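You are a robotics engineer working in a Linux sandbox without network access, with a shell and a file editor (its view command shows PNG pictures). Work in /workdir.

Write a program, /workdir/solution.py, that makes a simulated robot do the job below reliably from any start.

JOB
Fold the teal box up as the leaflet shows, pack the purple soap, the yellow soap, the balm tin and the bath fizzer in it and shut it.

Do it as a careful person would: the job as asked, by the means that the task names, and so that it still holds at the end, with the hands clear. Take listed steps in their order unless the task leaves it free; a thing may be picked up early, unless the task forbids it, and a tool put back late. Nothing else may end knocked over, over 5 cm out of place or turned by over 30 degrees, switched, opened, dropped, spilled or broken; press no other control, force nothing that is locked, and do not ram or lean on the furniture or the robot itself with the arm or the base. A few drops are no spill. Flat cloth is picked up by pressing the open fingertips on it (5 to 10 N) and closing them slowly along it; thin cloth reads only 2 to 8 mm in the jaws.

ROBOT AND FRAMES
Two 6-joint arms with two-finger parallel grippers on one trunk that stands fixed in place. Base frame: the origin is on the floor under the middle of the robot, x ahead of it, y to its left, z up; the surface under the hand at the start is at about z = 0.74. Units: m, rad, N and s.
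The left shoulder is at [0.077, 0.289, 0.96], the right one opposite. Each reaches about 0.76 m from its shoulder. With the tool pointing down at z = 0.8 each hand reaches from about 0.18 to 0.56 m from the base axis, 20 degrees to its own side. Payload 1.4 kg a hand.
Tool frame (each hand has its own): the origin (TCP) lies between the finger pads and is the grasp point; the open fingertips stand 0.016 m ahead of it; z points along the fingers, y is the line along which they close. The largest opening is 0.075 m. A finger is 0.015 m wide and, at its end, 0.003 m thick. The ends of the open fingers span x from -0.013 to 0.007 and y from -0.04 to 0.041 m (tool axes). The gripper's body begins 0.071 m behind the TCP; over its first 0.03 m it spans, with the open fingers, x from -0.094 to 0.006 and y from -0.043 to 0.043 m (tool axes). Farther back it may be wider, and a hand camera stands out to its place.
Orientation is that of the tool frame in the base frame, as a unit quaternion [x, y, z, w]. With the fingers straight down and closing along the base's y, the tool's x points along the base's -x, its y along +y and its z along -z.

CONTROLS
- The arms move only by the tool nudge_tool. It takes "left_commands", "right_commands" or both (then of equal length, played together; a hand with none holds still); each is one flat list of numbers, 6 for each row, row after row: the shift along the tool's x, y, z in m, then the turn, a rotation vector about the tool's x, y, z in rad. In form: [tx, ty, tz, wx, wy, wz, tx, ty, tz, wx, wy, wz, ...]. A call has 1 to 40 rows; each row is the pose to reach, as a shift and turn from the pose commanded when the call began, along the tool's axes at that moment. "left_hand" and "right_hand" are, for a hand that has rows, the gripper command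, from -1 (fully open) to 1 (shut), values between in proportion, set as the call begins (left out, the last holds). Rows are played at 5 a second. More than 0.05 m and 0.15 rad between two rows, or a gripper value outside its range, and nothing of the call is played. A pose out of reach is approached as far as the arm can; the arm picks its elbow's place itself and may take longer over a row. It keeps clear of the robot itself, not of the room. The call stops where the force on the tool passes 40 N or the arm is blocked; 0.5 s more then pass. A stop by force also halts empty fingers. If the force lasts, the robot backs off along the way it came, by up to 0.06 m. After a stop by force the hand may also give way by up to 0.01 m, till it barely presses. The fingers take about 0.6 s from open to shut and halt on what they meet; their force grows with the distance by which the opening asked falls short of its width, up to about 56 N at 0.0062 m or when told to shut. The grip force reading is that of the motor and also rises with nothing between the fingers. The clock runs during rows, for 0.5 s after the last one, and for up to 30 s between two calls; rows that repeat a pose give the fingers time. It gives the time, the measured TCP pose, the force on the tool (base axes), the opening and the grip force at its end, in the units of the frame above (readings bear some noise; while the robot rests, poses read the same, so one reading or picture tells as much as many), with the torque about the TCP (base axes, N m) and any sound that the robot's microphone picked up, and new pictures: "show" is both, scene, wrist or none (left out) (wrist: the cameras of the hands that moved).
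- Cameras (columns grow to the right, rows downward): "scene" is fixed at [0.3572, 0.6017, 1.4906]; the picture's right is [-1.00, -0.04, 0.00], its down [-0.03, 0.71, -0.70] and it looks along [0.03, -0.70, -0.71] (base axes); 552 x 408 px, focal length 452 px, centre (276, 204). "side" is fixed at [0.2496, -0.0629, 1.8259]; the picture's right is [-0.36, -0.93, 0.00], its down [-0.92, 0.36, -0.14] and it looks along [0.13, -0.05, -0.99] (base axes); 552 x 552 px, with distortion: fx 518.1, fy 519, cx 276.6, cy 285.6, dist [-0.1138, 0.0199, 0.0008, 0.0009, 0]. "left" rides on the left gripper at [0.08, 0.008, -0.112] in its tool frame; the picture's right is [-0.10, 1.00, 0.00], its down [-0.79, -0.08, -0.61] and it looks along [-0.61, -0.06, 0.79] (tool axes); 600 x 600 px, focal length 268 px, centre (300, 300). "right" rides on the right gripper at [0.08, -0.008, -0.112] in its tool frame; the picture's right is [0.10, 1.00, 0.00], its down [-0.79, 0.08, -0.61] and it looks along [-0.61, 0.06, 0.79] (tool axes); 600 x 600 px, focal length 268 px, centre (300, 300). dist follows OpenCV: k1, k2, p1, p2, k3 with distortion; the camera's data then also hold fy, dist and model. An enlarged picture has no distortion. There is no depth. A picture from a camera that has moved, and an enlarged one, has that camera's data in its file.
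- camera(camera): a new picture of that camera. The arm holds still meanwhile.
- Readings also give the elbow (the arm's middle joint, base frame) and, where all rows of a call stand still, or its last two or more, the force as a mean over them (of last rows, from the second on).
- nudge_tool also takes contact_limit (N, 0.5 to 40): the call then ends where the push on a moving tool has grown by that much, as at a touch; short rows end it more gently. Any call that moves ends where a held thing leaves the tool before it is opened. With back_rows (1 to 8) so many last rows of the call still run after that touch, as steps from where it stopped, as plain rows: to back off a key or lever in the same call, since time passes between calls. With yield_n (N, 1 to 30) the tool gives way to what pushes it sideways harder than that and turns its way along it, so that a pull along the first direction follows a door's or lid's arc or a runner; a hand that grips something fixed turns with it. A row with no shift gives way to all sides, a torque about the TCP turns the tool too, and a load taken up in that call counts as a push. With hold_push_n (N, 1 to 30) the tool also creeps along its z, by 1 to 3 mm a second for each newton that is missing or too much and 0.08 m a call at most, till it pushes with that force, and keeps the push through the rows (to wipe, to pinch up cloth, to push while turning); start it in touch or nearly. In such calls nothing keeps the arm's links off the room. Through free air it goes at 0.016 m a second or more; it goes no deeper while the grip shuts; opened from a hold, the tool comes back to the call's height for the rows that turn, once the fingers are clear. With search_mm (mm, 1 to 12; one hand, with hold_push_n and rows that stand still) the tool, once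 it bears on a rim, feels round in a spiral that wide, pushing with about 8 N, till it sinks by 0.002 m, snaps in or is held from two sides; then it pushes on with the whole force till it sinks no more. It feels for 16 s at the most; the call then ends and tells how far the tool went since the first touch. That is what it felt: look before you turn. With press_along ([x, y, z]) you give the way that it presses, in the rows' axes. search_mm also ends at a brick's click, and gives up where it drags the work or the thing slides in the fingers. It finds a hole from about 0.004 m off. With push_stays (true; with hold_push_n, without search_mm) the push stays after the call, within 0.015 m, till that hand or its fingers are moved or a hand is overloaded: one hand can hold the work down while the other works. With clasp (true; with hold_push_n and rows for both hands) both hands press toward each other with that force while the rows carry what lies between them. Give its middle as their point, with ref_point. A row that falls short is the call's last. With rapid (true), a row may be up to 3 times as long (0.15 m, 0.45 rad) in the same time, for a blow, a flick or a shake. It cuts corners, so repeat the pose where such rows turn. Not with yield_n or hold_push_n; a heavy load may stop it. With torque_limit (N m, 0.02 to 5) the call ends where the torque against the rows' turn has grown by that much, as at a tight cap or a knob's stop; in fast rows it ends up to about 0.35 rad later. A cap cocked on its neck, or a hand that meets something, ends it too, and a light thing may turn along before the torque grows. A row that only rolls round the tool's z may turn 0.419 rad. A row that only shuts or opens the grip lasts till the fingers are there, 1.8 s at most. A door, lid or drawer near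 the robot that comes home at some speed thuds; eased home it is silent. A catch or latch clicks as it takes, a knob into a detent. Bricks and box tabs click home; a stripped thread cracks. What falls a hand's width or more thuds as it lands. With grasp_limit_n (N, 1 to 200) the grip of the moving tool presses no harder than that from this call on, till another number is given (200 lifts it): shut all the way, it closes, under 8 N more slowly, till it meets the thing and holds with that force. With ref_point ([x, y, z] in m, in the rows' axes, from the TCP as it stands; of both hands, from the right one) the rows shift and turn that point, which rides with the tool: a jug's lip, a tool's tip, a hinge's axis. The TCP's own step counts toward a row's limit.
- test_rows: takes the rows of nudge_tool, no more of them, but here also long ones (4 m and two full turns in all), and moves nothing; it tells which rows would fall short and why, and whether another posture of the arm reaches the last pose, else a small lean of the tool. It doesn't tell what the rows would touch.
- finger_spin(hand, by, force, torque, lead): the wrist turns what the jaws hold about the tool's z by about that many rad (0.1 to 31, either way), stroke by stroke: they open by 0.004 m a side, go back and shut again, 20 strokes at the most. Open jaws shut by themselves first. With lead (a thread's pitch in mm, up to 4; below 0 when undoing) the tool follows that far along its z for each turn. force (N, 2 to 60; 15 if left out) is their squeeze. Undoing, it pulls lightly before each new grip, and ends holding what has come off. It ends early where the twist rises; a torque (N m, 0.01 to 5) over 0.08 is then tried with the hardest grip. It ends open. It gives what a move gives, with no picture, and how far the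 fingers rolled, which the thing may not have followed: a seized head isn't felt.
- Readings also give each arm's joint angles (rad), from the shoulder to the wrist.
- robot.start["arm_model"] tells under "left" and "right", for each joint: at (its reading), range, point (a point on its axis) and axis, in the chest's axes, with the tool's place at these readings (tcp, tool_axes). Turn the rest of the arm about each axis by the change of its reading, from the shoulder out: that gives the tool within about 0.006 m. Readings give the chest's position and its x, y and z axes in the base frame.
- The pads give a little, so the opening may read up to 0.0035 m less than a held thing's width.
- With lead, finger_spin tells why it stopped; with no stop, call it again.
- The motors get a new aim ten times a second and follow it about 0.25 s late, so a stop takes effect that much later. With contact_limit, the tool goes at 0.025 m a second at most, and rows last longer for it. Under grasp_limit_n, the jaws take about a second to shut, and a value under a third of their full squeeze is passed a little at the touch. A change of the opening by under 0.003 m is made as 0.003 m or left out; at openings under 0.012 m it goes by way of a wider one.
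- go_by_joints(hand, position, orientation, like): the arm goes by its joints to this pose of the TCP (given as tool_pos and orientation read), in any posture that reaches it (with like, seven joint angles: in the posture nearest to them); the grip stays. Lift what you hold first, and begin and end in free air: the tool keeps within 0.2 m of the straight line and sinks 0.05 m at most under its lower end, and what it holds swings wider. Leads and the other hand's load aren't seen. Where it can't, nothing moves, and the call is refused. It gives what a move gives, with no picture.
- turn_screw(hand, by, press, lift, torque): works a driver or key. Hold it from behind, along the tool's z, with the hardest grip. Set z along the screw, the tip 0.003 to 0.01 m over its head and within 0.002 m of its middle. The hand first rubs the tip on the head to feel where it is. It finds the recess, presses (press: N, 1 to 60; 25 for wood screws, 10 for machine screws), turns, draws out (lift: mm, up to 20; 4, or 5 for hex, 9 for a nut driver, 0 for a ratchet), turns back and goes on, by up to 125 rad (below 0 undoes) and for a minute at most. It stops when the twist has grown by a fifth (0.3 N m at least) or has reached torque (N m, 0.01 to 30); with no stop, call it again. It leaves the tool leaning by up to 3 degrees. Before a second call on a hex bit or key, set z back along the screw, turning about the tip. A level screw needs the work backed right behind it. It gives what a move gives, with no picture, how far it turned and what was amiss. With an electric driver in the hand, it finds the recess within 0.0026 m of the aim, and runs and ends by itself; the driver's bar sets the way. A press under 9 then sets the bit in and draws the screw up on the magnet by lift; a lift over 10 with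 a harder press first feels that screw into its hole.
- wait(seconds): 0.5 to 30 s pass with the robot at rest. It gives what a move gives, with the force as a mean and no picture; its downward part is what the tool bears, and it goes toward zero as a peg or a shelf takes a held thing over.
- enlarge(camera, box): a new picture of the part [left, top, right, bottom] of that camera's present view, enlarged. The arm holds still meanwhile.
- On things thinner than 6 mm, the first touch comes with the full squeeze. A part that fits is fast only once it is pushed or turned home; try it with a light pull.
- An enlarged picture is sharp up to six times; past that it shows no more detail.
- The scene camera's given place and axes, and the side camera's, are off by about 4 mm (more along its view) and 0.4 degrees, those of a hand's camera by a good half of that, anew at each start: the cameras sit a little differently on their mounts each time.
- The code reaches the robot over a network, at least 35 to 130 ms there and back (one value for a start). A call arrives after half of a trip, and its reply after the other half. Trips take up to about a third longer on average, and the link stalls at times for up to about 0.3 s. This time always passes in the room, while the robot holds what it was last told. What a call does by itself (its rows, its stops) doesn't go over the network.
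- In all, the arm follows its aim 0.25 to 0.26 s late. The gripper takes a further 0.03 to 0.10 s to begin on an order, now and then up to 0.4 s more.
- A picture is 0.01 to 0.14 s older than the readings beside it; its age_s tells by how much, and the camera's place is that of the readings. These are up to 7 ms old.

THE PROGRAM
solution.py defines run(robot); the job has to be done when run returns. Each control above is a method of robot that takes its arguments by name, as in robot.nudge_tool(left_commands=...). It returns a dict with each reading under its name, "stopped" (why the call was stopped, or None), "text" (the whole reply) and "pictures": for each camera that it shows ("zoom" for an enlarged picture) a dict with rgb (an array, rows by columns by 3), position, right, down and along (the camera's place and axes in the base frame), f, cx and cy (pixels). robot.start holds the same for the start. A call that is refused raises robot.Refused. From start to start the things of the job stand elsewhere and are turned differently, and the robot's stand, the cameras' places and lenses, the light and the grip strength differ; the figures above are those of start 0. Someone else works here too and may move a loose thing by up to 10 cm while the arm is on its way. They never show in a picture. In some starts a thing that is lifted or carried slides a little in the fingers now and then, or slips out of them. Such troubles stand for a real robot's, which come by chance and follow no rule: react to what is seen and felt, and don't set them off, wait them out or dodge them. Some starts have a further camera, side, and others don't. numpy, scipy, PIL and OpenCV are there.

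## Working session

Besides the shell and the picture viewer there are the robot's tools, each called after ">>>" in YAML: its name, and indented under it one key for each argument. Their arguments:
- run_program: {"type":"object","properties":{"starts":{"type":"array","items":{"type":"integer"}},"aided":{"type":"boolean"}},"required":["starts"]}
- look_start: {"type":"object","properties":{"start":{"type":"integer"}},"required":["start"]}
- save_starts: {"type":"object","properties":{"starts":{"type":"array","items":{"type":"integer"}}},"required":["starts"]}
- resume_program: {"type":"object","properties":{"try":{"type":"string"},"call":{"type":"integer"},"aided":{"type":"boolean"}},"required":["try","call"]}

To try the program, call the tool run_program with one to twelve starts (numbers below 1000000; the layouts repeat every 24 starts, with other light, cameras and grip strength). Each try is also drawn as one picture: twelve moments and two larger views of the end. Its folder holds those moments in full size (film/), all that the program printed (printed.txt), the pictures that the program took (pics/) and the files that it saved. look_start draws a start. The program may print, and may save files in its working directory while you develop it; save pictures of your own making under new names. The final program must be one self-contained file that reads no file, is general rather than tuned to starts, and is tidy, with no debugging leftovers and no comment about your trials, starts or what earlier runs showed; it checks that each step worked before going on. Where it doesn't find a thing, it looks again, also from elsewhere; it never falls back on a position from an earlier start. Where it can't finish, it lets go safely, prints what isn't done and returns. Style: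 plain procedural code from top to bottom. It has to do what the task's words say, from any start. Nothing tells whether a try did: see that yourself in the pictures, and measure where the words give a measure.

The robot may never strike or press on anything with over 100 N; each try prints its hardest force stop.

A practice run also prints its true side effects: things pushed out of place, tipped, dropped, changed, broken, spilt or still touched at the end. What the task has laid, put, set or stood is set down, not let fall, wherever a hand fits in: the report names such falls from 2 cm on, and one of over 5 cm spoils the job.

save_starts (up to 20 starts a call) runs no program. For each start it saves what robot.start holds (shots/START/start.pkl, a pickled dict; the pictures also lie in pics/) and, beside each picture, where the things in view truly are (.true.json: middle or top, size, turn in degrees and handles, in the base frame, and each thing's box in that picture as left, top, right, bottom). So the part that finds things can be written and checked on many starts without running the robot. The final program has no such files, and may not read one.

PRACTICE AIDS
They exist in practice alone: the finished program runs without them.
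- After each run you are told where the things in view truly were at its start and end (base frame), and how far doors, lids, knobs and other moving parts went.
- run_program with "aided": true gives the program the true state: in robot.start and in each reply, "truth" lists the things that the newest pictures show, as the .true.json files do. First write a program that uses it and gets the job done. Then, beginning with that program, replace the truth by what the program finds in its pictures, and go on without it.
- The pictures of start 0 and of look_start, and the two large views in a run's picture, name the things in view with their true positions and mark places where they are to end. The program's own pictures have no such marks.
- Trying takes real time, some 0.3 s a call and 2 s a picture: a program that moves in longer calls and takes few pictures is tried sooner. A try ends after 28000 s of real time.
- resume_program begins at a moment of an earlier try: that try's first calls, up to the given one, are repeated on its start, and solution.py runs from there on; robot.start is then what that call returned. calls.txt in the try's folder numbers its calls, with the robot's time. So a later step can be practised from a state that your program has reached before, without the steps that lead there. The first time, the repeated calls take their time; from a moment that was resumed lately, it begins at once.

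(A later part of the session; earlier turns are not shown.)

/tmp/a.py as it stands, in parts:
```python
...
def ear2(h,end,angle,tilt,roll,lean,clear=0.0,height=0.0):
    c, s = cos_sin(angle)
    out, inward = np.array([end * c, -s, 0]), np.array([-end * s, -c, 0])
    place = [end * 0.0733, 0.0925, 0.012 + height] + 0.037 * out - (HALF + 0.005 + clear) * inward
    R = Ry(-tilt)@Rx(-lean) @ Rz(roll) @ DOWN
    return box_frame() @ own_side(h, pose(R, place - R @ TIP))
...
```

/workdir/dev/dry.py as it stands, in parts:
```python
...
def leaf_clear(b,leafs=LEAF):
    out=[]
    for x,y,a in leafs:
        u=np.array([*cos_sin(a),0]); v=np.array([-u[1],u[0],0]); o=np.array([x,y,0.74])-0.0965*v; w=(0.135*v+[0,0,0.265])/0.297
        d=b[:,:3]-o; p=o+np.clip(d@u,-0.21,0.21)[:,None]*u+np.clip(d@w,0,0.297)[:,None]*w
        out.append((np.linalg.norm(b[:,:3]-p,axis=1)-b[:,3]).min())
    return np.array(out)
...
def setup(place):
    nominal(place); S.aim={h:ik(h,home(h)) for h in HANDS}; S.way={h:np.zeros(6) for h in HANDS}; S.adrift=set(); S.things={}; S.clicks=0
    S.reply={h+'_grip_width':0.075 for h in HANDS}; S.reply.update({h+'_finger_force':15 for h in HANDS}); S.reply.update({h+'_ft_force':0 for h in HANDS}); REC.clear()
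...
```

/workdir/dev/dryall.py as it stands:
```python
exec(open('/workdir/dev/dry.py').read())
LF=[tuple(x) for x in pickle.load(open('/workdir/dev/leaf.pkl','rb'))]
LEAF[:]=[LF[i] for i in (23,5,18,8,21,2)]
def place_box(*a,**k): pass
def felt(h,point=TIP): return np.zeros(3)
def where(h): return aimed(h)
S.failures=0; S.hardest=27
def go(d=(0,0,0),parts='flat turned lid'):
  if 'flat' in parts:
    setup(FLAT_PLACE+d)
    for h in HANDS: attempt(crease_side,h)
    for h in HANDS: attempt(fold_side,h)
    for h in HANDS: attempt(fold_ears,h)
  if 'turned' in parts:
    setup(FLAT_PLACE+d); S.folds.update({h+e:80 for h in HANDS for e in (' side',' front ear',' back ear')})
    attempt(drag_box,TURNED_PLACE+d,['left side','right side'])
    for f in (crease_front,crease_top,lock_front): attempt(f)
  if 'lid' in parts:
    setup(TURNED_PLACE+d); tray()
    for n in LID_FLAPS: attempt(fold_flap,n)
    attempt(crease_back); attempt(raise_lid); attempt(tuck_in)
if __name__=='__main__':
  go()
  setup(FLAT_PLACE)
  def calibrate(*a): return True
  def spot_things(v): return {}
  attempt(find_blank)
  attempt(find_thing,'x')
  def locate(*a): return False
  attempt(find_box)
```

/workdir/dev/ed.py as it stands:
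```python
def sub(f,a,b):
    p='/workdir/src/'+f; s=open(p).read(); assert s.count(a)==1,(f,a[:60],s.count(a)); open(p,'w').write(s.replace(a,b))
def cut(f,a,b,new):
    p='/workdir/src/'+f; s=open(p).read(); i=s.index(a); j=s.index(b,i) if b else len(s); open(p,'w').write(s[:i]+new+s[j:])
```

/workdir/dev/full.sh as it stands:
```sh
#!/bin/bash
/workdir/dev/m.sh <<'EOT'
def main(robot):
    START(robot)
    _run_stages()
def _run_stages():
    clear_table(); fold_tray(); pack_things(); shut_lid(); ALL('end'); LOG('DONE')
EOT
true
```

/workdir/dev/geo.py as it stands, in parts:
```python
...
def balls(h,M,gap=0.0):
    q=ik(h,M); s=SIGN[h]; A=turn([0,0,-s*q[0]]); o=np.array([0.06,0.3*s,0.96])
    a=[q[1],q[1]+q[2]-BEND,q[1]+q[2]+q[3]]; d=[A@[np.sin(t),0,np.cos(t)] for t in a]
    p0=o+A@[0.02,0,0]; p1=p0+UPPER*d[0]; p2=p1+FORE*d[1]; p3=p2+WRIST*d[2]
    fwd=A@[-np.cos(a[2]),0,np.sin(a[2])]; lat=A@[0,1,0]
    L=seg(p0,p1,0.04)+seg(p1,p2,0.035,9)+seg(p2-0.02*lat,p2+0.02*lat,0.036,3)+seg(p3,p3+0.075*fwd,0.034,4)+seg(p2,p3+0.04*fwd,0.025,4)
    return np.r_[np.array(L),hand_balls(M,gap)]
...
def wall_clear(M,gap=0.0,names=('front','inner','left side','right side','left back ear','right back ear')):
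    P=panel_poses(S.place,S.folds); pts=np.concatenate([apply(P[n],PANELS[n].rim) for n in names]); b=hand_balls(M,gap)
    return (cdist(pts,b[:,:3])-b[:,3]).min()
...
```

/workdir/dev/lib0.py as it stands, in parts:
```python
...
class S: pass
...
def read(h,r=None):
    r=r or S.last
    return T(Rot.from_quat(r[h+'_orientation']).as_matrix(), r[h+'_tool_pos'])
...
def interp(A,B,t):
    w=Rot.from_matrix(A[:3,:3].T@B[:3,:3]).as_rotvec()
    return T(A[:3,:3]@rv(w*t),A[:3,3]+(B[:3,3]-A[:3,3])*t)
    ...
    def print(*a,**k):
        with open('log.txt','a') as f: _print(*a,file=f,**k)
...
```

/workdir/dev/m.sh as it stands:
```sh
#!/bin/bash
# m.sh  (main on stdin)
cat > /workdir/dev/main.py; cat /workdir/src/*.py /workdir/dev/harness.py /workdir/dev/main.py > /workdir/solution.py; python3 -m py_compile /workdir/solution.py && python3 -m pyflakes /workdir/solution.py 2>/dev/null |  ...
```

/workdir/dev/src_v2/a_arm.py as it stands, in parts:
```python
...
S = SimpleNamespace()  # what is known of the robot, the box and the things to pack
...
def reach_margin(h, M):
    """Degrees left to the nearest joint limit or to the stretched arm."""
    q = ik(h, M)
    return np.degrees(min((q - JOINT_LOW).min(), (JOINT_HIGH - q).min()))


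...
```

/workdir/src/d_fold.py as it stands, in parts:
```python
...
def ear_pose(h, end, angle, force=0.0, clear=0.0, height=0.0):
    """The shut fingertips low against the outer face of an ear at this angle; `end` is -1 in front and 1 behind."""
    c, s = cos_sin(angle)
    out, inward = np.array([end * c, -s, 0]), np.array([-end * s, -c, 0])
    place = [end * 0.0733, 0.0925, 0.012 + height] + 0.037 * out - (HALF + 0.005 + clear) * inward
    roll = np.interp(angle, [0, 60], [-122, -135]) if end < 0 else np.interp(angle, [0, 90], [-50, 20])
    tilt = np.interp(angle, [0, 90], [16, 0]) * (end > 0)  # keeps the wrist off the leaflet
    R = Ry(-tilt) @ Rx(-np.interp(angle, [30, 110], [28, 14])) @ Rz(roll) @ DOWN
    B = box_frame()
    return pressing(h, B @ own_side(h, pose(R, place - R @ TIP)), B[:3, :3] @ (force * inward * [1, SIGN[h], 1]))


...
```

```bash
cd /workdir; sed -i 's/attempt(find_blank)/attempt(find_blank,0)/' dev/dryall.py; python3 - <<'E'
s=open('/tmp/a.py').read().split('for place in')[0]; exec(s)
for place in ([0.398,0.06,0],):
  setup(place); print(place)
  for ang,cl,hh in ((0,0.02,0.06),(0,0.02,0),(0,0,0),(25,0,0),(40,0,0),(55,0,0),(65,0.008,0.0),(65,0.008,0.03),(70,0,0),(85,0,0),(100,0,0),(115,0,0),(138,0,0)):
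    row=[]
    for A,L in (([0,90],[30,110]),([0,125],[30,110]),([0,125],[15,80])):
        tilt=np.interp(ang,[0,90],[16,0])
        M,ML=[ear2(h,1,ang,tilt,np.interp(ang,A,[-50,20]),np.interp(ang,L,[28,14]),cl,hh) for h in ('right','left')]
        S.folds.update({'right side':80,'right back ear':ang})
        row.append('leaf %3.0f reach %2.0f %2.0f ear %4.1f side %4.1f|'%(1000*leaf_clear(balls('right',M)).min(),reach_margin('right',M),reach_margin('left',ML),1000*wall_clear(M,0.0,('right back ear',)),1000*wall_clear(M,0.0,('right side',))))
    print('%3d %.3f %.2f'%(ang,cl,hh),*row)
E
```

```text
[0.398, 0.06, 0]
  0 0.020 0.06 leaf  44 reach 59 57 ear 35.4 side 47.7| leaf  44 reach 59 57 ear 35.4 side 47.7| leaf  44 reach 59 57 ear 35.4 side 47.7|
  0 0.020 0.00 leaf  20 reach 65 62 ear  8.6 side 33.8| leaf  20 reach 65 62 ear  8.6 side 33.8| leaf  20 reach 65 62 ear  8.6 side 33.8|
  0 0.000 0.00 leaf  27 reach 62 63 ear  2.3 side 18.7| leaf  27 reach 62 63 ear  2.3 side 18.7| leaf  27 reach 62 63 ear  2.3 side 18.7|
 25 0.000 0.00 leaf  16 reach 50 59 ear  2.0 side 18.4| leaf  22 reach 50 60 ear  2.4 side 17.5| leaf  25 reach 49 59 ear  1.8 side 17.9|
 40 0.000 0.00 leaf  12 reach 43 54 ear  1.5 side 23.2| leaf  22 reach 43 54 ear  2.2 side 21.4| leaf  29 reach 40 53 ear  1.9 side 23.1|
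 55 0.000 0.00 leaf  10 reach 37 49 ear  0.9 side 18.2| leaf  24 reach 36 49 ear  1.6 side 20.6| leaf  32 reach 31 47 ear  1.3 side 21.4|
 65 0.008 0.00 leaf   6 reach 31 45 ear  4.2 side 20.4| leaf  20 reach 29 45 ear  3.8 side 23.0| leaf  28 reach 22 42 ear  2.1 side 24.2|
 65 0.008 0.03 leaf   2 reach 28 40 ear  4.0 side 31.9| leaf  21 reach 26 40 ear  4.0 side 32.2| leaf  30 reach 18 38 ear  4.0 side 33.1|
 70 0.000 0.00 leaf   4 reach 33 45 ear -1.1 side 14.8| leaf  25 reach 30 45 ear  0.0 side 16.5| leaf  34 reach 23 42 ear -0.6 side 19.1|
 85 0.000 0.00 leaf   5 reach 31 42 ear  0.6 side 16.9| leaf  21 reach 25 41 ear -0.1 side 16.3| leaf  29 reach 18 38 ear -2.2 side 19.5|
100 0.000 0.00 leaf  12 reach 32 41 ear  1.2 side 20.0| leaf  19 reach 27 40 ear  0.6 side 18.8| leaf  22 reach 24 39 ear  0.8 side 20.1|
115 0.000 0.00 leaf  20 reach 35 42 ear  1.8 side 19.0| leaf  21 reach 33 42 ear  1.6 side 19.5| leaf  21 reach 33 42 ear  1.6 side 19.5|
138 0.000 0.00 leaf  30 reach 39 45 ear  1.2 side  5.5| leaf  30 reach 39 45 ear  1.2 side  5.5| leaf  30 reach 39 45 ear  1.2 side  5.5|
```

```bash
cd /workdir; python3 - <<'E'
exec(open('/workdir/dev/ed.py').read())
sub('d_fold.py',"np.interp(angle, [0, 90], [-50, 20])","np.interp(angle, [0, 125], [-50, 20])")
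E
dev/full.sh
```

```text
(no output)
```

>>> run_program:
  starts: [47,36,71,72,73,74,75,76,77,78,79,80]
  aided: true

```text
start 47: the program ran to its end; ended at 606 s after 433 calls; force stops 1, the hardest at 40 N; side effects: none; picture: runs/141_start47/film.png
truly, at the start (base frame, m): teal box middle [0.401, 0.146, 0.741], turned -91.0 degrees; purple soap middle [0.282, 0.376, 0.751], turned 52.0 degrees; teal box inside top [0.402, 0.146, 0.743], turned -91.0 degrees; yellow soap middle [0.435, -0.123, 0.751], turned 0.0 degrees; balm tin middle [0.382, 0.371, 0.75], turned -11.0 degrees; bath fizzer middle [0.299, -0.161, 0.752], turned -36.0 degrees; teal box right front ear middle [0.299, 0.035, 0.741], turned to -0.0 degrees (shut 90.0, open 0.0); teal box right side middle [0.399, 0.033, 0.741], turned to 0.0 degrees (shut 90.0, open 0.0); teal box left front ear middle [0.302, 0.261, 0.741], turned to -0.0 degrees (shut 90.0, open 0.0); teal box wall top middle [0.278, 0.148, 0.741], turned to -0.0 degrees (shut 90.0, open 0.0); teal box front wall middle [0.302, 0.148, 0.741], turned to -0.0 degrees (shut 90.0, open 0.0); teal box inner wall middle [0.253, 0.148, 0.741], turned to 0.0 degrees (shut 90.0, open 0.0); teal box left side middle [0.402, 0.26, 0.741], turned to 0.0 degrees (shut 90.0, open 0.0); teal box right back ear middle [0.497, 0.032, 0.741], turned to 0.0 degrees (shut 90.0, open 0.0); teal box left back ear middle [0.5, 0.258, 0.741], turned to 0.0 degrees (shut 90.0, open 0.0); teal box back wall middle [0.499, 0.145, 0.741], turned to -0.0 degrees (shut 90.0, open 0.0)
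truly, at the end (base frame, m): teal box middle [0.378, 0.026, 0.742], turned 5.0 degrees; purple soap middle [0.328, 0.445, 0.751], turned 32.0 degrees; teal box inside top [0.378, 0.028, 0.743], turned 5.0 degrees; yellow soap middle [0.358, -0.45, 0.751], turned -27.0 degrees; balm tin middle [0.421, 0.45, 0.75], turned 19.0 degrees; bath fizzer middle [0.358, -0.351, 0.752], turned -64.0 degrees; teal box wall top middle [0.387, -0.084, 0.77], turned to 55.9 degrees (shut 90.0, open 0.0); teal box front wall middle [0.386, -0.067, 0.754], turned to 36.2 degrees (shut 90.0, open 0.0); teal box inner wall middle [0.386, -0.076, 0.793], turned to 20.1 degrees (shut 90.0, open 0.0); teal box left front ear middle [0.316, -0.054, 0.767], turned to 85.3 degrees (shut 90.0, open 0.0); teal box right front ear middle [0.453, -0.042, 0.768], turned to 87.6 degrees (shut 90.0, open 0.0); teal box left side middle [0.283, 0.019, 0.763], turned to 80.4 degrees (shut 90.0, open 0.0); teal box right side middle [0.473, 0.034, 0.763], turned to 79.6 degrees (shut 90.0, open 0.0); teal box left back ear middle [0.301, 0.095, 0.767], turned to 86.3 degrees (shut 90.0, open 0.0); teal box back wall middle [0.37, 0.124, 0.742], turned to -0.0 degrees (shut 90.0, open 0.0); teal box right back ear middle [0.449, 0.124, 0.766], turned to 42.3 degrees (shut 90.0, open 0.0)
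truly, parts that move: teal box right front ear turns from 90 (shut) to 0 (open) degrees: -0 at the start, -1.5 to 152.8 on the way, 87.6 at the end; teal box right side turns from 90 (shut) to 0 (open) degrees: 0 at the start, -0.1 to 135 on the way, 79.6 at the end; teal box left front ear turns from 90 (shut) to 0 (open) degrees: -0 at the start, -3.2 to 148.7 on the way, 85.3 at the end; teal box wall top turns from 90 (shut) to 0 (open) degrees: -0 at the start, -0 to 98.2 on the way, 55.9 at the end; teal box front wall turns from 90 (shut) to 0 (open) degrees: -0 at the start, -0 to 83.4 on the way, 36.2 at the end; teal box inner wall turns from 90 (shut) to 0 (open) degrees: 0 at the start, 0 to 35.1 on the way, 20.1 at the end; teal box left side turns from 90 (shut) to 0 (open) degrees: 0 at the start, 0 to 135.9 on the way, 80.4 at the end; teal box right back ear turns from 90 (shut) to 0 (open) degrees: 0 at the start, -1.5 to 71.1 on the way, 42.3 at the end

start 36: the program ran to its end; ended at 950 s after 708 calls; force stops 0; side effects: none; picture: runs/141_start36/film.png
truly, at the start (base frame, m): teal box middle [0.4, -0.106, 0.741], turned -92.0 degrees; purple soap middle [0.371, 0.138, 0.751], turned -145.0 degrees; teal box inside top [0.401, -0.106, 0.743], turned -92.0 degrees; yellow soap middle [0.506, -0.304, 0.751], turned 7.0 degrees; balm tin middle [0.455, 0.1, 0.75], turned 163.0 degrees; bath fizzer middle [0.246, -0.308, 0.752], turned 136.0 degrees; teal box right front ear middle [0.296, -0.215, 0.741], turned to -0.0 degrees (shut 90.0, open 0.0); teal box right side middle [0.396, -0.219, 0.741], turned to 0.0 degrees (shut 90.0, open 0.0); teal box front wall middle [0.301, -0.102, 0.741], turned to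 -0.0 degrees (shut 90.0, open 0.0); teal box wall top middle [0.277, -0.102, 0.741], turned to -0.0 degrees (shut 90.0, open 0.0); teal box inner wall middle [0.252, -0.101, 0.741], turned to 0.0 degrees (shut 90.0, open 0.0); teal box left front ear middle [0.303, 0.011, 0.741], turned to -0.0 degrees (shut 90.0, open 0.0); teal box right back ear middle [0.494, -0.221, 0.741], turned to 0.0 degrees (shut 90.0, open 0.0); teal box left side middle [0.403, 0.008, 0.741], turned to 0.0 degrees (shut 90.0, open 0.0); teal box back wall middle [0.498, -0.109, 0.741], turned to -0.0 degrees (shut 90.0, open 0.0); teal box right lid wing middle [0.59, -0.215, 0.741], turned to 0.0 degrees (shut 90.0, open 0.0)
truly, at the end (base frame, m): teal box middle [0.378, -0.077, 0.741], turned 1.0 degrees; purple soap middle [0.339, -0.043, 0.754], turned -179.0 degrees; teal box inside top [0.378, -0.075, 0.743], turned 1.0 degrees; yellow soap middle [0.412, -0.096, 0.754], turned 1.0 degrees; balm tin middle [0.415, -0.042, 0.753], turned -169.0 degrees; teal box wall top middle [0.379, -0.15, 0.785], turned to 87.2 degrees (shut 90.0, open 0.0); teal box left front ear middle [0.314, -0.151, 0.763], turned to 89.5 degrees (shut 90.0, open 0.0); teal box left lid wing middle [0.292, -0.075, 0.768], turned to 96.1 degrees (shut 90.0, open 0.0); teal box lid middle [0.378, -0.071, 0.785], turned to 91.6 degrees (shut 90.0, open 0.0); teal box left side middle [0.286, -0.078, 0.763], turned to 89.0 degrees (shut 90.0, open 0.0); teal box lid flap middle [0.379, -0.143, 0.767], turned to 88.1 degrees (shut 90.0, open 0.0); teal box inner wall middle [0.379, -0.147, 0.764], turned to 91.9 degrees (shut 90.0, open 0.0); teal box front wall middle [0.379, -0.154, 0.763], turned to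 89.3 degrees (shut 90.0, open 0.0); teal box left back ear middle [0.309, -0.004, 0.763], turned to 89.4 degrees (shut 90.0, open 0.0); teal box back wall middle [0.377, 0.0, 0.763], turned to 88.3 degrees (shut 90.0, open 0.0); teal box right lid wing middle [0.462, -0.072, 0.768], turned to 98.3 degrees (shut 90.0, open 0.0)
truly, parts that move: teal box right front ear turns from 90 (shut) to 0 (open) degrees: -0 at the start, -3.2 to 157.9 on the way, 89.5 at the end; teal box right side turns from 90 (shut) to 0 (open) degrees: 0 at the start, 0 to 135.9 on the way, 89 at the end; teal box front wall turns from 90 (shut) to 0 (open) degrees: -0 at the start, -0 to 89.8 on the way, 89.3 at the end; teal box wall top turns from 90 (shut) to 0 (open) degrees: -0 at the start, -0 to 96.8 on the way, 87.2 at the end; teal box inner wall turns from 90 (shut) to 0 (open) degrees: 0 at the start, 0 to 108 on the way, 91.9 at the end; teal box left front ear turns from 90 (shut) to 0 (open) degrees: -0 at the start, -5.5 to 144.7 on the way, 89.5 at the end; teal box right back ear turns from 90 (shut) to 0 (open) degrees: 0 at the start, -3.2 to 152.7 on the way, 89.4 at the end; teal box left side turns from 90 (shut) to 0 (open) degrees: 0 at the start, 0 to 137 on the way, 89 at the end

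start 71: the program ran to its end; ended at 1014 s after 750 calls; force stops 1, the hardest at 40 N; side effects: none; picture: runs/141_start71/film.png
truly, at the start (base frame, m): teal box middle [0.401, 0.146, 0.741], turned -91.0 degrees; purple soap middle [0.282, 0.376, 0.751], turned 52.0 degrees; teal box inside top [0.402, 0.146, 0.743], turned -91.0 degrees; yellow soap middle [0.435, -0.123, 0.751], turned 0.0 degrees; balm tin middle [0.382, 0.371, 0.75], turned -11.0 degrees; bath fizzer middle [0.299, -0.161, 0.752], turned -36.0 degrees; teal box left front ear middle [0.302, 0.261, 0.741], turned to -0.0 degrees (shut 90.0, open 0.0); teal box left side middle [0.402, 0.26, 0.741], turned to 0.0 degrees (shut 90.0, open 0.0); teal box right front ear middle [0.299, 0.035, 0.741], turned to -0.0 degrees (shut 90.0, open 0.0); teal box front wall middle [0.302, 0.148, 0.741], turned to -0.0 degrees (shut 90.0, open 0.0); teal box wall top middle [0.278, 0.148, 0.741], turned to -0.0 degrees (shut 90.0, open 0.0); teal box inner wall middle [0.253, 0.148, 0.741], turned to 0.0 degrees (shut 90.0, open 0.0); teal box left back ear middle [0.5, 0.258, 0.741], turned to 0.0 degrees (shut 90.0, open 0.0); teal box right side middle [0.399, 0.033, 0.741], turned to 0.0 degrees (shut 90.0, open 0.0); teal box back wall middle [0.499, 0.145, 0.741], turned to -0.0 degrees (shut 90.0, open 0.0); teal box right back ear middle [0.497, 0.032, 0.741], turned to 0.0 degrees (shut 90.0, open 0.0)
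truly, at the end (base frame, m): teal box middle [0.393, -0.044, 0.741], turned 1.0 degrees; purple soap middle [0.344, -0.016, 0.754], turned -7.0 degrees; teal box inside top [0.393, -0.042, 0.743], turned 1.0 degrees; yellow soap middle [0.426, -0.06, 0.754], turned 2.0 degrees; balm tin middle [0.427, 0.0, 0.753], turned -12.0 degrees; bath fizzer middle [0.351, -0.061, 0.755], turned -55.0 degrees; teal box left lid wing middle [0.304, 0.135, 0.788], turned to 96.5 degrees (shut 90.0, open 0.0); teal box lid flap middle [0.387, 0.212, 0.818], turned to 41.4 degrees (shut 90.0, open 0.0); teal box wall top middle [0.395, -0.117, 0.785], turned to 83.2 degrees (shut 90.0, open 0.0); teal box left front ear middle [0.33, -0.118, 0.764], turned to 89.5 degrees (shut 90.0, open 0.0); teal box lid middle [0.389, 0.141, 0.772], turned to 25.2 degrees (shut 90.0, open 0.0); teal box inner wall middle [0.395, -0.113, 0.764], turned to 95.8 degrees (shut 90.0, open 0.0); teal box front wall middle [0.395, -0.12, 0.763], turned to 89.3 degrees (shut 90.0, open 0.0); teal box left side middle [0.301, -0.046, 0.763], turned to 88.7 degrees (shut 90.0, open 0.0); teal box left back ear middle [0.324, 0.03, 0.763], turned to 86.1 degrees (shut 90.0, open 0.0); teal box right lid wing middle [0.473, 0.138, 0.788], turned to 101.0 degrees (shut 90.0, open 0.0)
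truly, parts that move: teal box left front ear turns from 90 (shut) to 0 (open) degrees: -0 at the start, -4.5 to 148 on the way, 89.5 at the end; teal box left side turns from 90 (shut) to 0 (open) degrees: 0 at the start, 0 to 136.5 on the way, 88.7 at the end; teal box right front ear turns from 90 (shut) to 0 (open) degrees: -0 at the start, -2.5 to 154.2 on the way, 89.5 at the end; teal box front wall turns from 90 (shut) to 0 (open) degrees: -0 at the start, -0 to 92.4 on the way, 89.3 at the end; teal box wall top turns from 90 (shut) to 0 (open) degrees: -0 at the start, -0 to 98.1 on the way, 83.2 at the end; teal box inner wall turns from 90 (shut) to 0 (open) degrees: 0 at the start, 0 to 108.9 on the way, 95.8 at the end; teal box left back ear turns from 90 (shut) to 0 (open) degrees: 0 at the start, -4.4 to 150.1 on the way, 86.1 at the end; teal box right side turns from 90 (shut) to 0 (open) degrees: 0 at the start, -0.1 to 135.6 on the way, 88.6 at the end

start 72: the program ran to its end; ended at 956 s after 678 calls; force stops 0; side effects: none; picture: runs/141_start72/film.png
truly, at the start (base frame, m): teal box middle [0.394, 0.01, 0.741], turned -111.0 degrees; purple soap middle [0.426, 0.179, 0.751], turned 137.0 degrees; teal box inside top [0.396, 0.009, 0.743], turned -111.0 degrees; yellow soap middle [0.253, -0.265, 0.751], turned -175.0 degrees; balm tin middle [0.245, 0.231, 0.75], turned 130.0 degrees; bath fizzer middle [0.486, -0.266, 0.752], turned 159.0 degrees; teal box right side middle [0.354, -0.096, 0.741], turned to 0.0 degrees (shut 90.0, open 0.0); teal box right back ear middle [0.445, -0.13, 0.741], turned to 0.0 degrees (shut 90.0, open 0.0); teal box right front ear middle [0.26, -0.06, 0.741], turned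 to -0.0 degrees (shut 90.0, open 0.0); teal box left front ear middle [0.34, 0.151, 0.741], turned to -0.0 degrees (shut 90.0, open 0.0); teal box wall top middle [0.279, 0.054, 0.741], turned to -0.0 degrees (shut 90.0, open 0.0); teal box right lid wing middle [0.538, -0.156, 0.741], turned to 0.0 degrees (shut 90.0, open 0.0); teal box inner wall middle [0.256, 0.062, 0.741], turned to 0.0 degrees (shut 90.0, open 0.0); teal box front wall middle [0.302, 0.045, 0.741], turned to -0.0 degrees (shut 90.0, open 0.0); teal box back wall middle [0.486, -0.025, 0.741], turned to -0.0 degrees (shut 90.0, open 0.0); teal box left side middle [0.434, 0.116, 0.741], turned to 0.0 degrees (shut 90.0, open 0.0)
truly, at the end (base frame, m): teal box middle [0.378, -0.074, 0.741], turned -1.0 degrees; purple soap middle [0.418, -0.039, 0.754], turned 180.0 degrees; teal box inside top [0.378, -0.073, 0.743], turned -1.0 degrees; balm tin middle [0.34, -0.039, 0.753], turned -167.0 degrees; bath fizzer middle [0.335, -0.095, 0.755], turned -124.0 degrees; teal box wall top middle [0.377, -0.148, 0.784], turned to 90.9 degrees (shut 90.0, open 0.0); teal box left front ear middle [0.312, -0.147, 0.763], turned to 89.5 degrees (shut 90.0, open 0.0); teal box left lid wing middle [0.292, -0.069, 0.768], turned to 94.8 degrees (shut 90.0, open 0.0); teal box lid middle [0.378, -0.068, 0.784], turned to 93.0 degrees (shut 90.0, open 0.0); teal box left side middle [0.286, -0.073, 0.763], turned to 89.2 degrees (shut 90.0, open 0.0); teal box lid flap middle [0.377, -0.14, 0.766], turned to 86.5 degrees (shut 90.0, open 0.0); teal box inner wall middle [0.377, -0.144, 0.763], turned to 88.1 degrees (shut 90.0, open 0.0); teal box front wall middle [0.377, -0.151, 0.763], turned to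 89.3 degrees (shut 90.0, open 0.0); teal box left back ear middle [0.311, 0.0, 0.763], turned to 89.3 degrees (shut 90.0, open 0.0); teal box right front ear middle [0.441, -0.149, 0.763], turned to 89.5 degrees (shut 90.0, open 0.0); teal box back wall middle [0.379, 0.003, 0.763], turned to 87.4 degrees (shut 90.0, open 0.0)
truly, parts that move: teal box right side turns from 90 (shut) to 0 (open) degrees: 0 at the start, 0 to 135.2 on the way, 89.2 at the end; teal box right back ear turns from 90 (shut) to 0 (open) degrees: 0 at the start, -1.7 to 150.9 on the way, 89.3 at the end; teal box right front ear turns from 90 (shut) to 0 (open) degrees: -0 at the start, -1.8 to 153.1 on the way, 89.5 at the end; teal box left front ear turns from 90 (shut) to 0 (open) degrees: -0 at the start, -5.6 to 150.2 on the way, 89.5 at the end; teal box wall top turns from 90 (shut) to 0 (open) degrees: -0 at the start, -0 to 98.8 on the way, 90.9 at the end; teal box right lid wing turns from 90 (shut) to 0 (open) degrees: 0 at the start, 0 to 172 on the way, 101.3 at the end; teal box inner wall turns from 90 (shut) to 0 (open) degrees: 0 at the start, 0 to 109.1 on the way, 88.1 at the end; teal box front wall turns from 90 (shut) to 0 (open) degrees: -0 at the start, -0 to 89.9 on the way, 89.3 at the end

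start 73: the program ran to its end; ended at 963 s after 690 calls; force stops 0; side effects: none; picture: runs/141_start73/film.png
truly, at the start (base frame, m): teal box middle [0.417, 0.082, 0.741], turned -86.0 degrees; purple soap middle [0.517, 0.274, 0.751], turned 9.0 degrees; teal box inside top [0.418, 0.082, 0.743], turned -86.0 degrees; yellow soap middle [0.409, -0.383, 0.751], turned 153.0 degrees; balm tin middle [0.338, 0.294, 0.75], turned -80.0 degrees; bath fizzer middle [0.62, -0.145, 0.752], turned -24.0 degrees; teal box left front ear middle [0.309, 0.188, 0.741], turned to -0.0 degrees (shut 90.0, open 0.0); teal box left side middle [0.409, 0.194, 0.741], turned to 0.0 degrees (shut 90.0, open 0.0)
truly, at the end (base frame, m): teal box middle [0.381, -0.073, 0.741], turned 1.0 degrees; purple soap middle [0.419, -0.033, 0.754], turned 1.0 degrees; teal box inside top [0.38, -0.071, 0.743], turned 1.0 degrees; yellow soap middle [0.341, -0.092, 0.754], turned -179.0 degrees; balm tin middle [0.343, -0.035, 0.753], turned -74.0 degrees; bath fizzer middle [0.417, -0.093, 0.755], turned -32.0 degrees; teal box wall top middle [0.382, -0.146, 0.785], turned to 88.3 degrees (shut 90.0, open 0.0); teal box left front ear middle [0.317, -0.147, 0.763], turned to 89.5 degrees (shut 90.0, open 0.0); teal box left lid wing middle [0.295, -0.07, 0.769], turned to 94.9 degrees (shut 90.0, open 0.0); teal box lid middle [0.38, -0.066, 0.785], turned to 92.7 degrees (shut 90.0, open 0.0); teal box left side middle [0.289, -0.074, 0.763], turned to 89.0 degrees (shut 90.0, open 0.0); teal box lid flap middle [0.382, -0.138, 0.768], turned to 86.7 degrees (shut 90.0, open 0.0); teal box inner wall middle [0.382, -0.142, 0.764], turned to 90.7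 degrees (shut 90.0, open 0.0); teal box front wall middle [0.382, -0.15, 0.763], turned to 89.3 degrees (shut 90.0, open 0.0); teal box left back ear middle [0.312, 0.0, 0.763], turned to 89.3 degrees (shut 90.0, open 0.0); teal box right front ear middle [0.446, -0.145, 0.763], turned to 89.5 degrees (shut 90.0, open 0.0)
truly, parts that move: teal box left front ear turns from 90 (shut) to 0 (open) degrees: -0 at the start, -3.6 to 150.9 on the way, 89.5 at the end; teal box left side turns from 90 (shut) to 0 (open) degrees: 0 at the start, 0 to 136.1 on the way, 89 at the end; teal box wall top turns from 90 (shut) to 0 (open) degrees: -0 at the start, -0 to 97.2 on the way, 88.3 at the end; teal box front wall turns from 90 (shut) to 0 (open) degrees: -0 at the start, -0 to 90 on the way, 89.3 at the end; teal box inner wall turns from 90 (shut) to 0 (open) degrees: 0 at the start, 0 to 110 on the way, 90.7 at the end; teal box right front ear turns from 90 (shut) to 0 (open) degrees: -0 at the start, -1.7 to 154.4 on the way, 89.5 at the end; teal box right side turns from 90 (shut) to 0 (open) degrees: 0 at the start, 0 to 135.1 on the way, 89 at the end; teal box left back ear turns from 90 (shut) to 0 (open) degrees: 0 at the start, -3.6 to 150.9 on the way, 89.3 at the end

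start 74: the program ran to its end; ended at 1065 s after 738 calls; force stops 0; side effects: none; picture: runs/141_start74/film.png
truly, at the start (base frame, m): teal box middle [0.337, 0.037, 0.741], turned -92.0 degrees; purple soap middle [0.291, 0.367, 0.751], turned -171.0 degrees; teal box inside top [0.339, 0.037, 0.743], turned -92.0 degrees; yellow soap middle [0.244, -0.247, 0.751], turned -47.0 degrees; balm tin middle [0.493, 0.247, 0.75], turned -131.0 degrees; bath fizzer middle [0.365, -0.213, 0.752], turned -140.0 degrees; teal box right front ear middle [0.234, -0.073, 0.741], turned to -0.0 degrees (shut 90.0, open 0.0); teal box right side middle [0.334, -0.076, 0.741], turned to 0.0 degrees (shut 90.0, open 0.0); teal box left side middle [0.34, 0.15, 0.741], turned to 0.0 degrees (shut 90.0, open 0.0); teal box left front ear middle [0.24, 0.153, 0.741], turned to -0.0 degrees (shut 90.0, open 0.0); teal box front wall middle [0.239, 0.04, 0.741], turned to -0.0 degrees (shut 90.0, open 0.0); teal box wall top middle [0.214, 0.041, 0.741], turned to -0.0 degrees (shut 90.0, open 0.0); teal box inner wall middle [0.19, 0.041, 0.741], turned to 0.0 degrees (shut 90.0, open 0.0); teal box left back ear middle [0.438, 0.147, 0.741], turned to 0.0 degrees (shut 90.0, open 0.0); teal box right back ear middle [0.431, -0.078, 0.741], turned to 0.0 degrees (shut 90.0, open 0.0); teal box back wall middle [0.435, 0.034, 0.741], turned to -0.0 degrees (shut 90.0, open 0.0)
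truly, at the end (base frame, m): teal box middle [0.39, -0.031, 0.741], turned 0.0 degrees; purple soap middle [0.432, 0.008, 0.754], turned 177.0 degrees; teal box inside top [0.39, -0.029, 0.743], turned 0.0 degrees; yellow soap middle [0.35, -0.049, 0.754], turned -1.0 degrees; balm tin middle [0.349, 0.004, 0.753], turned -120.0 degrees; bath fizzer middle [0.423, -0.049, 0.755], turned -147.0 degrees; teal box left lid wing middle [0.307, 0.15, 0.788], turned to 98.5 degrees (shut 90.0, open 0.0); teal box lid flap middle [0.392, 0.225, 0.818], turned to 41.4 degrees (shut 90.0, open 0.0); teal box wall top middle [0.389, -0.105, 0.785], turned to 87.7 degrees (shut 90.0, open 0.0); teal box left front ear middle [0.324, -0.104, 0.763], turned to 89.5 degrees (shut 90.0, open 0.0); teal box lid middle [0.391, 0.153, 0.772], turned to 25.2 degrees (shut 90.0, open 0.0); teal box front wall middle [0.389, -0.108, 0.763], turned to 89.3 degrees (shut 90.0, open 0.0); teal box inner wall middle [0.389, -0.101, 0.764], turned to 91.3 degrees (shut 90.0, open 0.0); teal box left back ear middle [0.323, 0.045, 0.763], turned to 85.1 degrees (shut 90.0, open 0.0); teal box left side middle [0.298, -0.03, 0.763], turned to 89.1 degrees (shut 90.0, open 0.0); teal box right lid wing middle [0.476, 0.148, 0.788], turned to 97.6 degrees (shut 90.0, open 0.0)
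truly, parts that move: teal box right front ear turns from 90 (shut) to 0 (open) degrees: -0 at the start, -1.9 to 152.4 on the way, 89.5 at the end; teal box right side turns from 90 (shut) to 0 (open) degrees: 0 at the start, 0 to 135.2 on the way, 88.9 at the end; teal box left side turns from 90 (shut) to 0 (open) degrees: 0 at the start, 0 to 137 on the way, 89.1 at the end; teal box left front ear turns from 90 (shut) to 0 (open) degrees: -0 at the start, -5.4 to 142.9 on the way, 89.5 at the end; teal box front wall turns from 90 (shut) to 0 (open) degrees: -0 at the start, -0 to 91.9 on the way, 89.3 at the end; teal box wall top turns from 90 (shut) to 0 (open) degrees: -0 at the start, -0 to 98.3 on the way, 87.7 at the end; teal box inner wall turns from 90 (shut) to 0 (open) degrees: 0 at the start, 0 to 109.7 on the way, 91.3 at the end; teal box left back ear turns from 90 (shut) to 0 (open) degrees: 0 at the start, -5.4 to 148 on the way, 85.1 at the end

start 75: the program ran to its end; ended at 897 s after 654 calls; force stops 0; side effects: none; picture: runs/141_start75/film.png
truly, at the start (base frame, m): teal box middle [0.385, 0.051, 0.741], turned -48.0 degrees; purple soap middle [0.44, 0.322, 0.751], turned -97.0 degrees; teal box inside top [0.386, 0.052, 0.743], turned -48.0 degrees; yellow soap middle [0.382, -0.248, 0.751], turned 100.0 degrees; balm tin middle [0.271, 0.351, 0.75], turned -93.0 degrees; bath fizzer middle [0.502, -0.255, 0.752], turned -157.0 degrees; teal box left back ear middle [0.381, 0.2, 0.741], turned to 0.0 degrees (shut 90.0, open 0.0); teal box left side middle [0.309, 0.135, 0.741], turned to 0.0 degrees (shut 90.0, open 0.0); teal box inner wall middle [0.275, -0.048, 0.741], turned to 0.0 degrees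 (shut 90.0, open 0.0); teal box wall top middle [0.293, -0.032, 0.741], turned to -0.0 degrees (shut 90.0, open 0.0); teal box front wall middle [0.312, -0.015, 0.741], turned to -0.0 degrees (shut 90.0, open 0.0); teal box left lid wing middle [0.459, 0.258, 0.741], turned to 0.0 degrees (shut 90.0, open 0.0); teal box right front ear middle [0.386, -0.1, 0.741], turned to -0.0 degrees (shut 90.0, open 0.0); teal box back wall middle [0.458, 0.117, 0.741], turned to -0.0 degrees (shut 90.0, open 0.0); teal box left front ear middle [0.234, 0.067, 0.741], turned to -0.0 degrees (shut 90.0, open 0.0); teal box lid middle [0.527, 0.179, 0.741], turned to 0.0 degrees (shut 90.0, open 0.0)
truly, at the end (base frame, m): teal box middle [0.373, -0.071, 0.741], turned 1.0 degrees; purple soap middle [0.408, -0.036, 0.754], turned -178.0 degrees; teal box inside top [0.373, -0.069, 0.743], turned 1.0 degrees; yellow soap middle [0.408, -0.093, 0.754], turned 1.0 degrees; balm tin middle [0.334, -0.037, 0.753], turned -122.0 degrees; bath fizzer middle [0.332, -0.094, 0.755], turned 138.0 degrees; teal box wall top middle [0.375, -0.145, 0.784], turned to 91.8 degrees (shut 90.0, open 0.0); teal box left front ear middle [0.31, -0.145, 0.763], turned to 89.5 degrees (shut 90.0, open 0.0); teal box left lid wing middle [0.289, -0.068, 0.768], turned to 99.7 degrees (shut 90.0, open 0.0); teal box lid middle [0.373, -0.064, 0.784], turned to 93.5 degrees (shut 90.0, open 0.0); teal box lid flap middle [0.375, -0.136, 0.766], turned to 86.0 degrees (shut 90.0, open 0.0); teal box left side middle [0.282, -0.073, 0.763], turned to 89.3 degrees (shut 90.0, open 0.0); teal box inner wall middle [0.375, -0.141, 0.763], turned to 87.3 degrees (shut 90.0, open 0.0); teal box front wall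 middle [0.375, -0.148, 0.763], turned to 89.3 degrees (shut 90.0, open 0.0); teal box left back ear middle [0.305, 0.001, 0.763], turned to 89.3 degrees (shut 90.0, open 0.0); teal box back wall middle [0.372, 0.007, 0.763], turned to 87.2 degrees (shut 90.0, open 0.0)
truly, parts that move: teal box left back ear turns from 90 (shut) to 0 (open) degrees: 0 at the start, -3.2 to 148.5 on the way, 89.3 at the end; teal box left side turns from 90 (shut) to 0 (open) degrees: 0 at the start, 0 to 135.9 on the way, 89.3 at the end; teal box inner wall turns from 90 (shut) to 0 (open) degrees: 0 at the start, 0 to 108.6 on the way, 87.3 at the end; teal box wall top turns from 90 (shut) to 0 (open) degrees: -0 at the start, -0 to 97.1 on the way, 91.8 at the end; teal box front wall turns from 90 (shut) to 0 (open) degrees: -0 at the start, -0 to 89.9 on the way, 89.3 at the end; teal box left lid wing turns from 90 (shut) to 0 (open) degrees: 0 at the start, 0 to 170.6 on the way, 99.7 at the end; teal box right front ear turns from 90 (shut) to 0 (open) degrees: -0 at the start, -2.7 to 153.2 on the way, 89.5 at the end; teal box back wall turns from 90 (shut) to 0 (open) degrees: -0 at the start, -1.1 to 90.7 on the way, 87.2 at the end

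start 76: the program ran to its end; ended at 794 s after 583 calls; force stops 0; side effects: none; picture: runs/141_start76/film.png
truly, at the start (base frame, m): teal box middle [0.456, -0.064, 0.741], turned -102.0 degrees; purple soap middle [0.367, 0.288, 0.751], turned 32.0 degrees; teal box inside top [0.458, -0.064, 0.743], turned -102.0 degrees; yellow soap middle [0.516, -0.263, 0.751], turned -139.0 degrees; balm tin middle [0.615, 0.089, 0.75], turned 100.0 degrees; bath fizzer middle [0.488, -0.423, 0.752], turned 87.0 degrees; teal box left front ear middle [0.383, 0.068, 0.741], turned to -0.0 degrees (shut 90.0, open 0.0); teal box inner wall middle [0.312, -0.032, 0.741], turned to 0.0 degrees (shut 90.0, open 0.0); teal box wall top middle [0.336, -0.037, 0.741], turned to -0.0 degrees (shut 90.0, open 0.0); teal box front wall middle [0.36, -0.042, 0.741], turned to -0.0 degrees (shut 90.0, open 0.0); teal box left side middle [0.481, 0.047, 0.741], turned to 0.0 degrees (shut 90.0, open 0.0); teal box right front ear middle [0.334, -0.152, 0.741], turned to -0.0 degrees (shut 90.0, open 0.0); teal box right side middle [0.432, -0.174, 0.741], turned to 0.0 degrees (shut 90.0, open 0.0); teal box left back ear middle [0.576, 0.026, 0.741], turned to 0.0 degrees (shut 90.0, open 0.0); teal box right back ear middle [0.527, -0.195, 0.741], turned to 0.0 degrees (shut 90.0, open 0.0); teal box back wall middle [0.552, -0.085, 0.741], turned to -0.0 degrees (shut 90.0, open 0.0)
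truly, at the end (base frame, m): teal box middle [0.369, -0.061, 0.742], turned -1.0 degrees; purple soap middle [0.343, 0.433, 0.751], turned 29.0 degrees; teal box inside top [0.369, -0.059, 0.743], turned -1.0 degrees; yellow soap middle [0.321, -0.466, 0.751], turned 148.0 degrees; balm tin middle [0.433, 0.429, 0.75], turned 148.0 degrees; bath fizzer middle [0.321, -0.364, 0.752], turned 178.0 degrees; teal box inner wall middle [0.368, -0.144, 0.79], turned to 73.0 degrees (shut 90.0, open 0.0); teal box left front ear middle [0.3, -0.135, 0.767], turned to 85.3 degrees (shut 90.0, open 0.0); teal box wall top middle [0.368, -0.164, 0.779], turned to 34.2 degrees (shut 90.0, open 0.0); teal box front wall middle [0.368, -0.151, 0.759], turned to 52.9 degrees (shut 90.0, open 0.0); teal box left side middle [0.274, -0.06, 0.763], turned to 80.3 degrees (shut 90.0, open 0.0); teal box left lid wing middle [0.269, 0.135, 0.742], turned to 0.4 degrees (shut 90.0, open 0.0); teal box lid middle [0.372, 0.13, 0.742], turned to -0.1 degrees (shut 90.0, open 0.0); teal box left back ear middle [0.299, 0.015, 0.767], turned to 85.4 degrees (shut 90.0, open 0.0); teal box right front ear middle [0.436, -0.133, 0.767], turned to 94.5 degrees (shut 90.0, open 0.0); teal box lid flap middle [0.374, 0.219, 0.742], turned to 0.1 degrees (shut 90.0, open 0.0)
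truly, parts that move: teal box left front ear turns from 90 (shut) to 0 (open) degrees: -0 at the start, -2.4 to 148 on the way, 85.3 at the end; teal box inner wall turns from 90 (shut) to 0 (open) degrees: 0 at the start, 0 to 127.7 on the way, 73 at the end; teal box wall top turns from 90 (shut) to 0 (open) degrees: -0 at the start, -2.7 to 60.5 on the way, 34.2 at the end; teal box front wall turns from 90 (shut) to 0 (open) degrees: -0 at the start, -0 to 92.1 on the way, 52.9 at the end; teal box left side turns from 90 (shut) to 0 (open) degrees: 0 at the start, 0 to 135.5 on the way, 80.3 at the end; teal box right front ear turns from 90 (shut) to 0 (open) degrees: -0 at the start, -3.1 to 163.3 on the way, 94.5 at the end; teal box right side turns from 90 (shut) to 0 (open) degrees: 0 at the start, 0 to 135.9 on the way, 80.5 at the end; teal box left back ear turns from 90 (shut) to 0 (open) degrees: 0 at the start, -2.4 to 148.6 on the way, 85.4 at the end

start 77: the program ran to its end; ended at 1035 s after 731 calls; force stops 1, the hardest at 40 N; side effects: none; picture: runs/141_start77/film.png
truly, at the start (base frame, m): teal box middle [0.311, 0.036, 0.741], turned -113.0 degrees; purple soap middle [0.261, 0.307, 0.751], turned -16.0 degrees; teal box inside top [0.313, 0.036, 0.743], turned -113.0 degrees; yellow soap middle [0.245, -0.38, 0.751], turned 60.0 degrees; balm tin middle [0.509, 0.145, 0.75], turned 39.0 degrees; bath fizzer middle [0.232, -0.254, 0.752], turned 128.0 degrees; teal box left side middle [0.356, 0.14, 0.741], turned to 0.0 degrees (shut 90.0, open 0.0); teal box right back ear middle [0.357, -0.106, 0.741], turned to 0.0 degrees (shut 90.0, open 0.0); teal box right side middle [0.267, -0.068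, 0.741], turned to 0.0 degrees (shut 90.0, open 0.0); teal box left front ear middle [0.264, 0.18, 0.741], turned to -0.0 degrees (shut 90.0, open 0.0); teal box left back ear middle [0.446, 0.102, 0.741], turned to 0.0 degrees (shut 90.0, open 0.0); teal box right lid wing middle [0.449, -0.135, 0.741], turned to 0.0 degrees (shut 90.0, open 0.0); teal box back wall middle [0.402, -0.002, 0.741], turned to -0.0 degrees (shut 90.0, open 0.0); teal box right front ear middle [0.175, -0.028, 0.741], turned to -0.0 degrees (shut 90.0, open 0.0); teal box front wall middle [0.221, 0.075, 0.741], turned to -0.0 degrees (shut 90.0, open 0.0); teal box wall top middle [0.198, 0.085, 0.741], turned to -0.0 degrees (shut 90.0, open 0.0)
truly, at the end (base frame, m): teal box middle [0.377, -0.051, 0.741], turned 0.0 degrees; purple soap middle [0.333, -0.021, 0.754], turned -4.0 degrees; teal box inside top [0.377, -0.049, 0.743], turned 0.0 degrees; yellow soap middle [0.335, -0.072, 0.754], turned -1.0 degrees; balm tin middle [0.414, -0.017, 0.753], turned 82.0 degrees; bath fizzer middle [0.41, -0.075, 0.755], turned -176.0 degrees; teal box left lid wing middle [0.294, 0.13, 0.788], turned to 100.1 degrees (shut 90.0, open 0.0); teal box lid flap middle [0.379, 0.205, 0.818], turned to 41.4 degrees (shut 90.0, open 0.0); teal box wall top middle [0.376, -0.125, 0.785], turned to 88.3 degrees (shut 90.0, open 0.0); teal box left front ear middle [0.312, -0.124, 0.763], turned to 89.5 degrees (shut 90.0, open 0.0); teal box lid middle [0.378, 0.133, 0.772], turned to 25.1 degrees (shut 90.0, open 0.0); teal box front wall middle [0.376, -0.128, 0.763], turned to 89.3 degrees (shut 90.0, open 0.0); teal box inner wall middle [0.376, -0.121, 0.764], turned to 90.7 degrees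 (shut 90.0, open 0.0); teal box left side middle [0.285, -0.05, 0.763], turned to 89.2 degrees (shut 90.0, open 0.0); teal box left back ear middle [0.31, 0.025, 0.763], turned to 85.1 degrees (shut 90.0, open 0.0); teal box right lid wing middle [0.462, 0.129, 0.788], turned to 100.7 degrees (shut 90.0, open 0.0)
truly, parts that move: teal box left side turns from 90 (shut) to 0 (open) degrees: 0 at the start, 0 to 139 on the way, 89.2 at the end; teal box right back ear turns from 90 (shut) to 0 (open) degrees: 0 at the start, -4.4 to 108.1 on the way, 61.4 at the end; teal box right side turns from 90 (shut) to 0 (open) degrees: 0 at the start, 0 to 136.5 on the way, 88.9 at the end; teal box left front ear turns from 90 (shut) to 0 (open) degrees: -0 at the start, -9.6 to 148.5 on the way, 89.5 at the end; teal box left back ear turns from 90 (shut) to 0 (open) degrees: 0 at the start, -9.6 to 149 on the way, 85.1 at the end; teal box right lid wing turns from 90 (shut) to 0 (open) degrees: 0 at the start, 0 to 171.2 on the way, 100.7 at the end; teal box back wall turns from 90 (shut) to 0 (open) degrees: -0 at the start, -1 to 9 on the way, -0 at the end; teal box right front ear turns from 90 (shut) to 0 (open) degrees: -0 at the start, -4.4 to 158.4 on the way, 89.5 at the end

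start 78: the program ran to its end; ended at 1058 s after 789 calls; force stops 0; side effects: none; picture: runs/141_start78/film.png
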